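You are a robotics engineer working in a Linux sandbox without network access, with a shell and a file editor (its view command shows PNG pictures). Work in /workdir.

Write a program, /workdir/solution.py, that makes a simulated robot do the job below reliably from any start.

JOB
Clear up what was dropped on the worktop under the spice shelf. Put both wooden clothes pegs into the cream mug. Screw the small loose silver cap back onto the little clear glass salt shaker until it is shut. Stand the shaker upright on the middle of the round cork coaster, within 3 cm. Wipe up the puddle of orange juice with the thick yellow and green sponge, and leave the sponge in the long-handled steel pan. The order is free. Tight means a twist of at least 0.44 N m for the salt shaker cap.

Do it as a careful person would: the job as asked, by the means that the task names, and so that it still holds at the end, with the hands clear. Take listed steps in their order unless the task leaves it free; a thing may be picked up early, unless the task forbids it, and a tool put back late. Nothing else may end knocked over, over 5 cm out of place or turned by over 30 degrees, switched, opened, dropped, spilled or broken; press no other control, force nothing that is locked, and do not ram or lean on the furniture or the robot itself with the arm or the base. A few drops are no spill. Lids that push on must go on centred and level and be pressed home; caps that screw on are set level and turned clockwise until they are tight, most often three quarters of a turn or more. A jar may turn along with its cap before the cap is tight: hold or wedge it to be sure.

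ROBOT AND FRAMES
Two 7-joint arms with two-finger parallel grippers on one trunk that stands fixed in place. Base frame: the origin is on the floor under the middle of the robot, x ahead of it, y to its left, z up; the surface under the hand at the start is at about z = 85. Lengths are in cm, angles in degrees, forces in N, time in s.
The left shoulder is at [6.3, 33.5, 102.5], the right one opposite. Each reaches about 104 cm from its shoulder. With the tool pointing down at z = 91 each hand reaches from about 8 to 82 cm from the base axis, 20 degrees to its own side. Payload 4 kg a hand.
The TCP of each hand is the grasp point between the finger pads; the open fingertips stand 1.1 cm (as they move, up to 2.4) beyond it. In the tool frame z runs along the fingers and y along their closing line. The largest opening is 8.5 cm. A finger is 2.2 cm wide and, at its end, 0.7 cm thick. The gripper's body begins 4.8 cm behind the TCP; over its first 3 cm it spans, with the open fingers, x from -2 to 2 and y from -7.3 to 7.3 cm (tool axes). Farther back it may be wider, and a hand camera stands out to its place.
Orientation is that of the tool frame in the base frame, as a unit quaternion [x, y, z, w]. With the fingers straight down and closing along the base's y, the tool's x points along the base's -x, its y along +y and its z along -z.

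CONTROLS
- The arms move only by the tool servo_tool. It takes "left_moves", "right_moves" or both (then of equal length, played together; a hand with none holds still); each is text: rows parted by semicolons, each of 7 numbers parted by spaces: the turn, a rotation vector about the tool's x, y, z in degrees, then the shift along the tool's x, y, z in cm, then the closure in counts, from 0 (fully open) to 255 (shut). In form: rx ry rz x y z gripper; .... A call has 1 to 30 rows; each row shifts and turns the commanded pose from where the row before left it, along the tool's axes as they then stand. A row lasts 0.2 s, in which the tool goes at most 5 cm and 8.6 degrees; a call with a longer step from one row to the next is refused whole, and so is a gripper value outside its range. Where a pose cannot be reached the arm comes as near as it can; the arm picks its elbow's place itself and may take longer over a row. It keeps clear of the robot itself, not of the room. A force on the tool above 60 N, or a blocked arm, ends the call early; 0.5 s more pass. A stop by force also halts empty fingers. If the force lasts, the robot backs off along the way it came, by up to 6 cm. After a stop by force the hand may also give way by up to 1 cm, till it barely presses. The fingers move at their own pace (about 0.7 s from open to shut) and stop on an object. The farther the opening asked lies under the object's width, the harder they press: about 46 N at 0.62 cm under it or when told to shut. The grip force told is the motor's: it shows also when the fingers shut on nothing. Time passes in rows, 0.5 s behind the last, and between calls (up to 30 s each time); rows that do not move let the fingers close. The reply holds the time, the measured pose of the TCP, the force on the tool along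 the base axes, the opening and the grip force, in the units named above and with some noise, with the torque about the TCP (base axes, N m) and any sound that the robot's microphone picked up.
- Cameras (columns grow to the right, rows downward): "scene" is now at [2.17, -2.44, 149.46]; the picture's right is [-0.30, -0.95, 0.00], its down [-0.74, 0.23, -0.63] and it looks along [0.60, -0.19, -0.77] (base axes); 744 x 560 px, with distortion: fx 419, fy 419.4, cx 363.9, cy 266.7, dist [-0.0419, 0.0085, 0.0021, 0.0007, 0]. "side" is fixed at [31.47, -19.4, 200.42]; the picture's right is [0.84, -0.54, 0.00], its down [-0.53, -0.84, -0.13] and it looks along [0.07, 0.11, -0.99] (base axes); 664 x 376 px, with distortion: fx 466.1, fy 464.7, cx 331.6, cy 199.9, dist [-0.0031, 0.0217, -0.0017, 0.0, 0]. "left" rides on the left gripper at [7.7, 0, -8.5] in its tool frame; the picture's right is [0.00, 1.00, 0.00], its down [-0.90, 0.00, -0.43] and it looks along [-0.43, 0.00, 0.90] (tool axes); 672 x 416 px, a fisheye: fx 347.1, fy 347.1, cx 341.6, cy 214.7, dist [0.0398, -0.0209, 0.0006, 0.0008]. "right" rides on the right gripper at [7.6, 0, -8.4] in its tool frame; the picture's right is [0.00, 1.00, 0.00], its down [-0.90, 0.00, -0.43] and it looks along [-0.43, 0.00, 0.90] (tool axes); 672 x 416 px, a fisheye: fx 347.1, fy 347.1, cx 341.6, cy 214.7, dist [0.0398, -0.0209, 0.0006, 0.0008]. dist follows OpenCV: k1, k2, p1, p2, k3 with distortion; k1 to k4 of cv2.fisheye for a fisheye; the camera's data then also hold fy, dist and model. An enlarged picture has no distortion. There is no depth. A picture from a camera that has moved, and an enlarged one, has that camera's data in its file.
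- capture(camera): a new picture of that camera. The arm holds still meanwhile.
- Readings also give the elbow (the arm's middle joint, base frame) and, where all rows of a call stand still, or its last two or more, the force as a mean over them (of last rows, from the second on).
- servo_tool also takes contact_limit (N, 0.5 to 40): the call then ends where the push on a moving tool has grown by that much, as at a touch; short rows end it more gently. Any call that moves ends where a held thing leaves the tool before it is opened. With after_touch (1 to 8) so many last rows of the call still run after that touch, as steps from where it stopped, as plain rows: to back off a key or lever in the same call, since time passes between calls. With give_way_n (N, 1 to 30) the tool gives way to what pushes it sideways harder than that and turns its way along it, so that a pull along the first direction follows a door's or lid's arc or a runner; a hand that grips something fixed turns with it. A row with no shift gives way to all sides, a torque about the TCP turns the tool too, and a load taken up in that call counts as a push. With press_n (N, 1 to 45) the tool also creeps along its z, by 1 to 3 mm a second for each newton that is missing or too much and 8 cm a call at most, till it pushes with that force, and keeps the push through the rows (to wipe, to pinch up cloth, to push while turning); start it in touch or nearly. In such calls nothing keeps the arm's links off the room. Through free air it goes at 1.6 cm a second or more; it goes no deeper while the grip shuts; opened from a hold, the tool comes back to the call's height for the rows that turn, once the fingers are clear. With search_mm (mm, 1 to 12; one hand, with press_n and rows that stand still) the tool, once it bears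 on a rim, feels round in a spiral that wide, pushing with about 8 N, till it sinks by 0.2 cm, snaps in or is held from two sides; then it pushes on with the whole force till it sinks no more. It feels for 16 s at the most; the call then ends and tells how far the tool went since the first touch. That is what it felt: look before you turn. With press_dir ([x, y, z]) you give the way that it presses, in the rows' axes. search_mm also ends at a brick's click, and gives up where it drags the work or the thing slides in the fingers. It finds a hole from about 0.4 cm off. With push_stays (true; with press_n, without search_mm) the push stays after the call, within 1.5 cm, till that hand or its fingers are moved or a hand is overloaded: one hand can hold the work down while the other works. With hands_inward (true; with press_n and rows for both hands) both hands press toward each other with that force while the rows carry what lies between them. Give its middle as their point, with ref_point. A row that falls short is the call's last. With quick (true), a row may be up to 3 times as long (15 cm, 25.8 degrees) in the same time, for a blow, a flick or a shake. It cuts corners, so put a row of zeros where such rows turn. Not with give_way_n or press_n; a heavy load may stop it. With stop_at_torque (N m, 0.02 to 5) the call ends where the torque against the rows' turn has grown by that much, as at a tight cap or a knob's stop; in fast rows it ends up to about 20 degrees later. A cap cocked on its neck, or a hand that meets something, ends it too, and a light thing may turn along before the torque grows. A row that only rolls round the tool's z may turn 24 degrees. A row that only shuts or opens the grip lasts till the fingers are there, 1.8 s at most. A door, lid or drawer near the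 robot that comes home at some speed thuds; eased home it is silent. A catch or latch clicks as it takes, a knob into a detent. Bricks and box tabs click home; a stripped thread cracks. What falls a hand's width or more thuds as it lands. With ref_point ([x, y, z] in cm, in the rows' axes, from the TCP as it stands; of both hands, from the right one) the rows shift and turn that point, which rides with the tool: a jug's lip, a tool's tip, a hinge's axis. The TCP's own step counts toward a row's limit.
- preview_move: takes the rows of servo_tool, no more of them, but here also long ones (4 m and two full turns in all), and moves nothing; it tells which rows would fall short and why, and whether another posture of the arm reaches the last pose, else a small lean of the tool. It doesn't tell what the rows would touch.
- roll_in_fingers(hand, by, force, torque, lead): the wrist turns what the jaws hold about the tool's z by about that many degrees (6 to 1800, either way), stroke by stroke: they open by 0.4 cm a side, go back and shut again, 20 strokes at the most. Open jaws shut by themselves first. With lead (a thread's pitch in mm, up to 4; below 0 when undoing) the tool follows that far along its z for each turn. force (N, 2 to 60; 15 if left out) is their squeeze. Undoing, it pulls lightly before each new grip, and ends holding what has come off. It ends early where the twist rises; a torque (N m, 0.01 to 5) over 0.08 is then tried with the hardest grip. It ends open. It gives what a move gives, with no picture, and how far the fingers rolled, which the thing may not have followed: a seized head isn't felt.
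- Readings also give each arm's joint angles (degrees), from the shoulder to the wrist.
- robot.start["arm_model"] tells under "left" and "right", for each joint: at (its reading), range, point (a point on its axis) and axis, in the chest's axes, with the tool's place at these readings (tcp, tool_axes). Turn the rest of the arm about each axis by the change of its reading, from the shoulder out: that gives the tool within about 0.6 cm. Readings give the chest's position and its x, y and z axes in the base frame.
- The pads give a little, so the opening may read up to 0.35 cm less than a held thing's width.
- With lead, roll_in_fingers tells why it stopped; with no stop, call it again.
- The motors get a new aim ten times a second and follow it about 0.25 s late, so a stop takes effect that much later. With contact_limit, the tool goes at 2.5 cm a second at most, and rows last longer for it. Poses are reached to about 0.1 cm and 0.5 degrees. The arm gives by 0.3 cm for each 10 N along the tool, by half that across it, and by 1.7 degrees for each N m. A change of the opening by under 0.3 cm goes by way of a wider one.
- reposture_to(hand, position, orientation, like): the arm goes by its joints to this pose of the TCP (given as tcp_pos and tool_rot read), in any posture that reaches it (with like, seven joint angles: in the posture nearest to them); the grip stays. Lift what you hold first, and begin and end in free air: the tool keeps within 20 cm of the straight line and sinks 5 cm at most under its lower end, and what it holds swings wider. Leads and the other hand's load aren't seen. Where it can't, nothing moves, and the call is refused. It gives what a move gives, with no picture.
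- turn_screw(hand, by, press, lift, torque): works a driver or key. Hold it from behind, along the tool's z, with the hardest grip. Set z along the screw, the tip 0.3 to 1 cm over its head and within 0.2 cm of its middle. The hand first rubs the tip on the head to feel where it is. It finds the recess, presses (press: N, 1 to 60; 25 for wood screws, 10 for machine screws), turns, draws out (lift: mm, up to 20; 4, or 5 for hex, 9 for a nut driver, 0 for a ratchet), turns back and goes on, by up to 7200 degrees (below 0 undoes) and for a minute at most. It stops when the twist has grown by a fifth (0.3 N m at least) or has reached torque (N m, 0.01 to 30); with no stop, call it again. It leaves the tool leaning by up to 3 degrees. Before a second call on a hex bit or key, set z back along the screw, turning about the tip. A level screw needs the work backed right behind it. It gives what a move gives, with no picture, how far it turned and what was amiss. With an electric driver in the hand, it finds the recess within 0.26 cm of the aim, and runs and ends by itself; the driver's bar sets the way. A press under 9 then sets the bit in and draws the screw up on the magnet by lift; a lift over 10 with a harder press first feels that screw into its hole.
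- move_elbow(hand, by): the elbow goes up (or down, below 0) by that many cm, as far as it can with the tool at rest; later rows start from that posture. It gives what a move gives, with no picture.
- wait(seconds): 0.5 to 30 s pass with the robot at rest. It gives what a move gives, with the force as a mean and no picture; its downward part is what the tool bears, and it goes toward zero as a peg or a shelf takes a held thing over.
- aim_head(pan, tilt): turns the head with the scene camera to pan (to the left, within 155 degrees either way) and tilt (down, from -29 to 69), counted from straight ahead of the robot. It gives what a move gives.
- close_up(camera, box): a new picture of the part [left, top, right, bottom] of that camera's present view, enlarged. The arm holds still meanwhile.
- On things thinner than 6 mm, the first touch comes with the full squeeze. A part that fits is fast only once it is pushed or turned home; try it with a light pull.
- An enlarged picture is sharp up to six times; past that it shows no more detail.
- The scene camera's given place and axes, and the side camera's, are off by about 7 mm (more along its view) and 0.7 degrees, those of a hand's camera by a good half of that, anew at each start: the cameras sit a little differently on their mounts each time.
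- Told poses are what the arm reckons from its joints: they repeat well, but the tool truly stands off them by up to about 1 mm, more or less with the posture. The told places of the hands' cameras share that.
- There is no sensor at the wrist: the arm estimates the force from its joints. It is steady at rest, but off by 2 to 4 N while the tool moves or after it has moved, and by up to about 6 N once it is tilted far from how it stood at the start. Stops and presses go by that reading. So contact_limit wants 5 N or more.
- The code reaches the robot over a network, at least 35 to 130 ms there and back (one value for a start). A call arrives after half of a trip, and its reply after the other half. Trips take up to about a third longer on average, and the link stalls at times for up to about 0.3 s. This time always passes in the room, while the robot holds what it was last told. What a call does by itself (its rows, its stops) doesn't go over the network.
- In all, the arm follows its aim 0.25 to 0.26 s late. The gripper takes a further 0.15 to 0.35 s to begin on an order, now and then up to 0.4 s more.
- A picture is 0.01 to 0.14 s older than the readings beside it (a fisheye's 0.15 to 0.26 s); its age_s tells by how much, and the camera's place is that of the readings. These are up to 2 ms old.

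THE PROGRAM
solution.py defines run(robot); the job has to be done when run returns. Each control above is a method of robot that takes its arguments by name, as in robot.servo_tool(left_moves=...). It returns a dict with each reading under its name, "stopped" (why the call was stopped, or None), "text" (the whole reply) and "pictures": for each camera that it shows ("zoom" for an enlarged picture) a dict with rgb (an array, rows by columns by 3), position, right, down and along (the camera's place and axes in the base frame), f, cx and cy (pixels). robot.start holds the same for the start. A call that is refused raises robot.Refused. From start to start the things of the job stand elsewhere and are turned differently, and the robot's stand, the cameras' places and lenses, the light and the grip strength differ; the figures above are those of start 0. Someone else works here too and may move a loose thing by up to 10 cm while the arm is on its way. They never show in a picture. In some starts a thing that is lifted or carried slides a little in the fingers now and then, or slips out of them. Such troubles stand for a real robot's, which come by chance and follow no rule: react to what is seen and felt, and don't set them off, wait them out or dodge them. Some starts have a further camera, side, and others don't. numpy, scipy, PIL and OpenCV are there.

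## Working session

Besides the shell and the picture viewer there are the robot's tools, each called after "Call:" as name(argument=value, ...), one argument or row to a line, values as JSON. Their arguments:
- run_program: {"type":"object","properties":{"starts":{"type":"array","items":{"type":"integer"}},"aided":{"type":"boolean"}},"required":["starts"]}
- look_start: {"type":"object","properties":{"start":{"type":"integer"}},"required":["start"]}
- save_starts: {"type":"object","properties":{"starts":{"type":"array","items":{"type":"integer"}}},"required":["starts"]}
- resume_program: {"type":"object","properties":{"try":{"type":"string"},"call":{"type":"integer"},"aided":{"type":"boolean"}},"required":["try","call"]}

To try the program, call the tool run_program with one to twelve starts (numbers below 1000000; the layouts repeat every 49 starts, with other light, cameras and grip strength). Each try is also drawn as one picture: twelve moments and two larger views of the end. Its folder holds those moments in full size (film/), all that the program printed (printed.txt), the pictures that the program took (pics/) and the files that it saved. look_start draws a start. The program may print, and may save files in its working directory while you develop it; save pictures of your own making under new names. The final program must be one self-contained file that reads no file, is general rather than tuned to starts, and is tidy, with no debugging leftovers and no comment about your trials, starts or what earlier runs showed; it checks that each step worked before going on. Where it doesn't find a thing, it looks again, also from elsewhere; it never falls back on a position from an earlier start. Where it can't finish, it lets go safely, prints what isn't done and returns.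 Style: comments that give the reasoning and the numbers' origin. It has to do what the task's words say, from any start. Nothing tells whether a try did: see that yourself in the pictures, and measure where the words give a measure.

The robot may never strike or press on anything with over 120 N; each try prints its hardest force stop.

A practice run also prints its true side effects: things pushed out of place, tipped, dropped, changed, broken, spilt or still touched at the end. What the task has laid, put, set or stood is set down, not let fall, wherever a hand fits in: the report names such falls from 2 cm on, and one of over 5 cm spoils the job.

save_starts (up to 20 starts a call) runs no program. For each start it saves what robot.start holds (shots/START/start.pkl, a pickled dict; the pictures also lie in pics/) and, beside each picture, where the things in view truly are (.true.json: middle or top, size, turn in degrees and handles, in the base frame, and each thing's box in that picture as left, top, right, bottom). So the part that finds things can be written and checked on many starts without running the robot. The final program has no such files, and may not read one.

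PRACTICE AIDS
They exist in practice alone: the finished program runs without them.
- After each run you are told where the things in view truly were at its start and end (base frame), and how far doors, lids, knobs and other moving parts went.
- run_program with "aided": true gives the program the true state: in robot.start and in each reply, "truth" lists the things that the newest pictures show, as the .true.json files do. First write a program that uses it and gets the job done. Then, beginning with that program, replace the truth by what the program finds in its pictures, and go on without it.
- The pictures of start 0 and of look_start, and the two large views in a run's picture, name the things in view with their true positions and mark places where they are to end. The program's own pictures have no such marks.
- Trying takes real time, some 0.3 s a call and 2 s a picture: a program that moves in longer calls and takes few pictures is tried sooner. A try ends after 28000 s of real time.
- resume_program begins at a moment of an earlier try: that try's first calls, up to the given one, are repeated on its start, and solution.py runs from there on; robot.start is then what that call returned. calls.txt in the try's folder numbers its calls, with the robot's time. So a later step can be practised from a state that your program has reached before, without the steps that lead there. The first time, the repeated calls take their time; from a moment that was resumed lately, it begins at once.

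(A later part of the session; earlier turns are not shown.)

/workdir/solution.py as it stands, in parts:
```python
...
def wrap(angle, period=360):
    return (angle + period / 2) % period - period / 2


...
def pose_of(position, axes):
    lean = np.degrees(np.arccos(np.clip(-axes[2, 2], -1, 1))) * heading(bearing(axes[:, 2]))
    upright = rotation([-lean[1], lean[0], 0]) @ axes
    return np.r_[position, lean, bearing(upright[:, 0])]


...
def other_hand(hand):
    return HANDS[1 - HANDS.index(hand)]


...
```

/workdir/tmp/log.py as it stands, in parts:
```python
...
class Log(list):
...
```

Call:
run_program(
  starts=[211],
)

```text
start 211: the program ran to its end; ended at 961 s after 592 calls; force stops 0; side effects: none; picture: runs/057_start211/film.png
truly, at the start (base frame, cm): clothes peg middle [45.9, 12.7, 85.5], turned 19.0 degrees; mug middle [57.9, 29.2, 89.7], turned 7.0 degrees; clothes peg middle [37.9, -18.4, 85.5], turned -151.0 degrees; salt shaker middle [47.0, 1.0, 88.9], turned -102.0 degrees; coaster top [31.9, -28.8, 85.6], turned -3.0 degrees; sponge middle [35.2, -5.2, 86.6]; milk pan middle [55.8, -23.0, 89.9], turned -98.0 degrees; salt shaker cap middle [31.8, 15.0, 85.7], turned -90.0 degrees; clothes peg leg middle [46.3, 13.5, 85.5], turned to -0.0 degrees (shut 0.0, open 11.0); scouring pad middle [29.8, 28.0, 85.5], turned -2.0 degrees; clothes peg leg middle [37.6, -19.3, 85.5], turned to -0.0 degrees (shut 0.0, open 11.0); spice jar middle [68.7, -11.0, 137.2], turned -90.0 degrees; coaster middle [31.9, -28.8, 85.3], turned -3.0 degrees; spice jar middle [69.7, -20.0, 137.2], turned -50.0 degrees; lid middle [70.3, -9.0, 105.1], turned -90.0 degrees; jar lid middle [68.7, -11.0, 141.4], turned -90.0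 degrees
truly, at the end (base frame, cm): clothes peg middle [58.7, 28.0, 88.0], turned 26.0 degrees; mug middle [60.4, 28.4, 89.7], turned 5.0 degrees; clothes peg middle [57.1, 28.2, 88.7], turned -90.0 degrees; salt shaker middle [31.9, -28.8, 89.5], turned -170.0 degrees; coaster top [31.9, -28.8, 85.6], turned -3.0 degrees; sponge middle [57.1, -15.6, 87.1]; milk pan middle [55.8, -23.0, 89.9], turned -98.0 degrees; salt shaker cap middle [31.9, -28.8, 93.1], turned -95.0 degrees; coaster middle [31.9, -28.8, 85.3], turned -3.0 degrees; clothes peg leg middle [57.6, 28.0, 89.5], turned to -0.0 degrees (shut 0.0, open 11.0); clothes peg leg middle [59.0, 28.8, 88.4], turned to -0.0 degrees (shut 0.0, open 11.0); scouring pad middle [29.8, 28.0, 85.5], turned -2.0 degrees; tap spout middle [70.0, 66.3, 112.2], turned to 0.0 degrees (shut 0.0, open 60.0); lid middle [70.3, -9.0, 105.1], turned -90.0 degrees; spice bottle middle [69.7, 38.0, 139.0], turned -110.0 degrees; spice jar middle [69.7, -20.0, 137.2], turned -50.0 degrees
truly, parts that move: clothes peg leg turns from 0 (shut) to 11 (open) degrees: -0 at the start, -0 to -0 on the way, -0 at the end; clothes peg leg turns from 0 (shut) to 11 (open) degrees: -0 at the start, -0 to -0 on the way, -0 at the end; tap spout turns from 0 (shut) to 60 (open) degrees: 0 at the start, 0 to 0 on the way, 0 at the end; clothes peg leg turns from 0 (shut) to 11 (open) degrees: -0 at the start, -0 to -0 on the way, -0 at the end; sink unit cupboard drawer slides from 0 (shut) to 475 (open) mm: 0 at the start, 0 to 0 on the way, 0 at the end; clothes peg leg turns from 0 (shut) to 11 (open) degrees: -0 at the start, -0 to -0 on the way, -0 at the end; clothes peg leg turns from 0 (shut) to 11 (open) degrees: -0 at the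 start, -0 to -0 on the way, -0 at the end; clothes peg leg turns from 0 (shut) to 11 (open) degrees: -0 at the start, -0 to -0 on the way, -0 at the end
[53] 76 s: put the peg 1 into the mug.
[76] 138 s: put the peg 2 into the mug.
[99] 199 s: wipe up the juice and leave the sponge in the pan.
[137] 284 s: screw the cap onto the shaker.
[265] Trouble: the cap is not between the fingers.
[317] 621 s: screw the cap onto the shaker.
[317] Trouble: the cap has not been found.
[363] 677 s: screw the cap onto the shaker.
[363] Trouble: the cap has not been found.
[411] 742 s: screw the cap onto the shaker.
[411] Trouble: the cap has not been found.
[411] 742 s: screw the cap onto the shaker.
[411] Trouble: the cap has not been found.
[411] 742 s: stand the shaker on the coaster.
[593] Not done: screw the cap onto the shaker.
```

```bash
cd /workdir; cp solution_055.py solution.py; cd tmp; export OMP_NUM_THREADS=1; cat > t72.py <<'EOF'
from log import *
L=Log(sys.argv[1])
for i,e in enumerate(L):
    a=e['args']
    if e['name']=='servo_tool' and ('stop_at_torque' in a or 'press_n' in a and 'tighten' in e['stack']):
        h='left' if 'left_moves' in a else 'right'; o=other_hand(h); R=e['R']; P=L[i-1]['R']
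        def yaw(R,h): return pose_of(np.array(R[h+'_tcp_pos']),Rotation.from_quat(R[h+'_tool_rot']).as_matrix())[5]
        print(i,round(R['t']),h,a.get('stop_at_torque') and round(a['stop_at_torque'],2),a.get('press_n'),'turn %.0f'%wrap(yaw(P,h)-yaw(R,h)),'z',R[h+'_tcp_pos'][2],'open',P[h+'_opening'],R[h+'_opening'],'grip',R[h+'_gripper_force'],'T0',P[h+'_wrist_torque'],'T',R[h+'_wrist_torque'],'F',R[h+'_contact_force'],'holder',R[o+'_opening'],R[o+'_gripper_force'],R[o+'_wrist_torque'][2],(R['stopped'] or '')[:60])
EOF
python3 t72.py 057_start211
```

```text
173 367 right 0.4 None turn 40 z 94.45 open 3.6 3.6 grip 36.8 T0 [-0.18, -0.23, -0.19] T [-0.21, -0.14, -0.16] F [3.0, 1.7, 1.0] holder 3.84 37.1 0.69 
177 374 right 0.4 None turn 40 z 94.6 open 3.6 3.6 grip 36.9 T0 [-0.1, 0.18, -0.25] T [-0.3, -0.03, -0.33] F [-0.7, 2.0, 0.9] holder 3.84 36.8 0.54 
181 382 right 0.4 None turn 40 z 94.59 open 3.6 3.6 grip 35.9 T0 [-0.11, -0.06, -0.21] T [-0.54, 0.23, -0.13] F [2.9, 2.2, 1.1] holder 3.84 36.3 0.32 
185 390 right 0.4 None turn 40 z 94.62 open 3.63 3.63 grip 36.6 T0 [-0.26, 0.05, -0.22] T [-0.19, 0.13, -0.15] F [1.5, 1.0, 1.0] holder 3.84 36.3 0.41 
189 398 right 0.4 None turn 40 z 94.6 open 3.6 3.6 grip 36.7 T0 [-0.21, -0.07, -0.15] T [-0.21, 0.3, -0.17] F [2.1, 0.6, 0.8] holder 3.84 36.5 0.57 
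193 406 right 0.4 None turn 36 z 94.64 open 3.6 3.6 grip 36.3 T0 [-0.08, 0.09, -0.26] T [-0.04, -0.14, -0.4] F [0.0, 0.5, 0.7] holder 3.84 35.5 0.92 stopped in row 10 (right hand): the torque grew by the amoun
197 415 right 0.66 None turn 27 z 94.59 open 3.63 3.63 grip 36.5 T0 [-0.06, 0.0, -0.17] T [-0.1, 0.19, 0.38] F [0.1, 0.2, 1.8] holder 3.84 36.6 0.46 
201 422 right 0.48 None turn 27 z 94.53 open 3.63 3.63 grip 36.5 T0 [0.19, -0.04, -0.16] T [-0.12, -0.05, 0.31] F [-0.4, 0.9, 1.0] holder 3.84 36.4 0.45 
205 429 right 0.4 None turn 22 z 94.63 open 3.63 3.6 grip 36.0 T0 [-0.29, 0.03, -0.26] T [-0.32, 0.25, -0.58] F [0.3, 2.2, -0.8] holder 3.81 35.9 1.3 stopped in row 7 (right hand): the torque grew by the amount
209 437 right 0.66 None turn 27 z 94.62 open 3.6 3.63 grip 36.5 T0 [-0.21, 0.12, -0.19] T [-0.19, -0.22, 0.26] F [-4.0, 0.1, 2.0] holder 3.84 36.4 0.23 
213 445 right 0.48 None turn 27 z 94.56 open 3.6 3.63 grip 36.8 T0 [-0.29, 0.07, -0.23] T [-0.27, 0.03, 0.4] F [-2.4, 0.6, 0.2] holder 3.84 37.2 0.0 
217 453 right 0.4 None turn 22 z 94.57 open 3.6 3.6 grip 37.1 T0 [-0.08, 0.37, -0.18] T [-0.11, 0.14, -0.42] F [0.5, 0.7, 0.3] holder 3.84 36.6 0.89 stopped in row 7 (right hand): the torque grew by the amount
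221 460 right 0.66 None turn 27 z 94.59 open 3.6 3.63 grip 37.5 T0 [-0.36, -0.07, -0.11] T [-0.11, 0.07, 0.33] F [-1.3, 0.1, -0.6] holder 3.84 36.4 0.11 
225 468 right 0.48 None turn 27 z 94.62 open 3.6 3.63 grip 36.0 T0 [0.11, -0.01, -0.18] T [-0.16, 0.17, 0.34] F [-1.7, 0.5, 1.3] holder 3.84 36.5 -0.03 
229 476 right 0.4 None turn 24 z 94.55 open 3.6 3.6 grip 36.7 T0 [-0.16, 0.09, -0.16] T [-0.19, 0.13, -0.46] F [0.7, 1.3, 0.5] holder 3.84 36.0 0.78 stopped in row 8 (right hand): the torque grew by the amount
233 483 right 0.66 None turn 27 z 94.66 open 3.63 3.63 grip 37.1 T0 [-0.11, 0.24, -0.16] T [-0.35, 0.09, 0.27] F [-2.7, 3.0, 3.2] holder 3.75 34.4 0.09 
237 491 right 0.48 None turn 27 z 94.6 open 3.6 3.6 grip 36.4 T0 [-0.17, 0.21, -0.28] T [-0.06, 0.27, 0.38] F [-1.3, -0.4, 2.0] holder 3.81 34.6 0.16 
241 497 right 0.4 None turn 3 z 94.68 open 3.6 3.6 grip 36.8 T0 [-0.22, -0.18, -0.23] T [-0.11, 0.15, -0.5] F [2.2, 1.7, -0.6] holder 3.81 34.8 0.8 stopped in row 3 (right hand): the torque grew by the amount
245 504 right 0.66 None turn 27 z 94.68 open 3.6 3.63 grip 36.5 T0 [-0.06, 0.08, -0.29] T [0.1, 0.28, 0.42] F [-1.2, 1.2, 3.4] holder 3.72 33.2 0.25 
249 513 right 0.48 None turn 28 z 94.71 open 3.6 3.36 grip 35.0 T0 [0.01, 0.02, -0.38] T [-0.34, 0.39, -0.21] F [-1.2, -3.0, 4.4] holder 3.75 33.6 0.82 
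253 520 right 0.4 None turn 5 z 94.54 open 3.57 3.6 grip 36.5 T0 [-0.18, -0.01, -0.33] T [-0.04, 0.08, -0.44] F [1.7, 1.4, 2.4] holder 3.75 33.4 0.96 stopped in row 3 (right hand): the torque grew by the amount
257 527 right 0.66 None turn 28 z 94.66 open 3.6 0.0 grip 17.6 T0 [-0.31, 0.34, -0.38] T [-0.48, 0.22, -0.17] F [-3.0, -4.2, 3.4] holder 3.72 32.7 0.84 
261 535 right 0.48 None turn 28 z 94.7 open 3.57 0.0 grip 27.4 T0 [-0.06, -0.03, -0.2] T [-0.24, 0.22, -0.23] F [-0.3, -5.8, 3.5] holder 3.72 33.0 0.76 
```

```bash
cd /workdir/tmp; export OMP_NUM_THREADS=1; python3 - <<'EOF'
from log import *
L=Log('057_start211')
print([(i,round(L[i]['cpu'])) for i in (53,137,265,317,363,411,450,500,550,592)])
EOF
cd ..; for r in 056 057; do for d in runs/${r}_*; do echo $d $(stat -c %y $d/solution.py | cut -c12-19) $(stat -c %y $d/pics/000_scene.png | cut -c12-19) $(stat -c %y $d/film.png | cut -c12-19); done; done; ls -l --time-style=full-iso runs/057_start211/pics/*.png | awk '{print $7,$9}' | cut -c1-8,19- | sort | awk 'NR%20==1'
```

```text
[(53, 41), (137, 106), (265, 110), (317, 122), (363, 134), (411, 147), (450, 152), (500, 166), (550, 171), (592, 175)]
runs/056_start197 14:16:12 00:00:00 00:00:00
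runs/056_start200 14:15:48 00:00:00 00:00:00
runs/056_start203 14:15:48 00:00:00 00:00:00
runs/056_start206 14:16:09 00:00:00 00:00:00
runs/056_start209 14:17:08 00:00:00 00:00:00
runs/056_start211 14:16:16 00:00:00 00:00:00
runs/056_start213 14:15:48 00:00:00 00:00:00
runs/056_start215 14:17:12 00:00:00 00:00:00
runs/056_start217 14:17:13 00:00:00 00:00:00
runs/056_start219 14:17:07 00:00:00 00:00:00
runs/056_start220 14:15:47 00:00:00 00:00:00
runs/056_start223 14:16:16 00:00:00 00:00:00
runs/057_start211 14:44:52 00:00:00 00:00:00
00:00:00 runs/057_start211/pics/000_left.png
00:00:00 runs/057_start211/pics/037_left.png
00:00:00 runs/057_start211/pics/090_scene.png
00:00:00 runs/057_start211/pics/142_left.png
00:00:00 runs/057_start211/pics/304_zoom.png
00:00:00 runs/057_start211/pics/345_right.png
00:00:00 runs/057_start211/pics/383_left.png
00:00:00 runs/057_start211/pics/423_left.png
00:00:00 runs/057_start211/pics/470_zoom.png
00:00:00 runs/057_start211/pics/498_right.png
00:00:00 runs/057_start211/pics/528_zoom.png
00:00:00 runs/057_start211/pics/548_zoom.png
00:00:00 runs/057_start211/pics/597_zoom.png
```

```bash
cd /workdir; cmp solution.py runs/056_start223/solution.py && cmp solution.py runs/055_start167/solution.py && echo "final = tested build"; grep -c "pickle\|_LIMIT\|truth\|open(" solution.py; tail -4 solution.py
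```

```text
final = tested build
0

def run(robot):
    left = Job(robot).run()
    print("Not done: " + "; ".join(left) + "." if left else "All done.")
```

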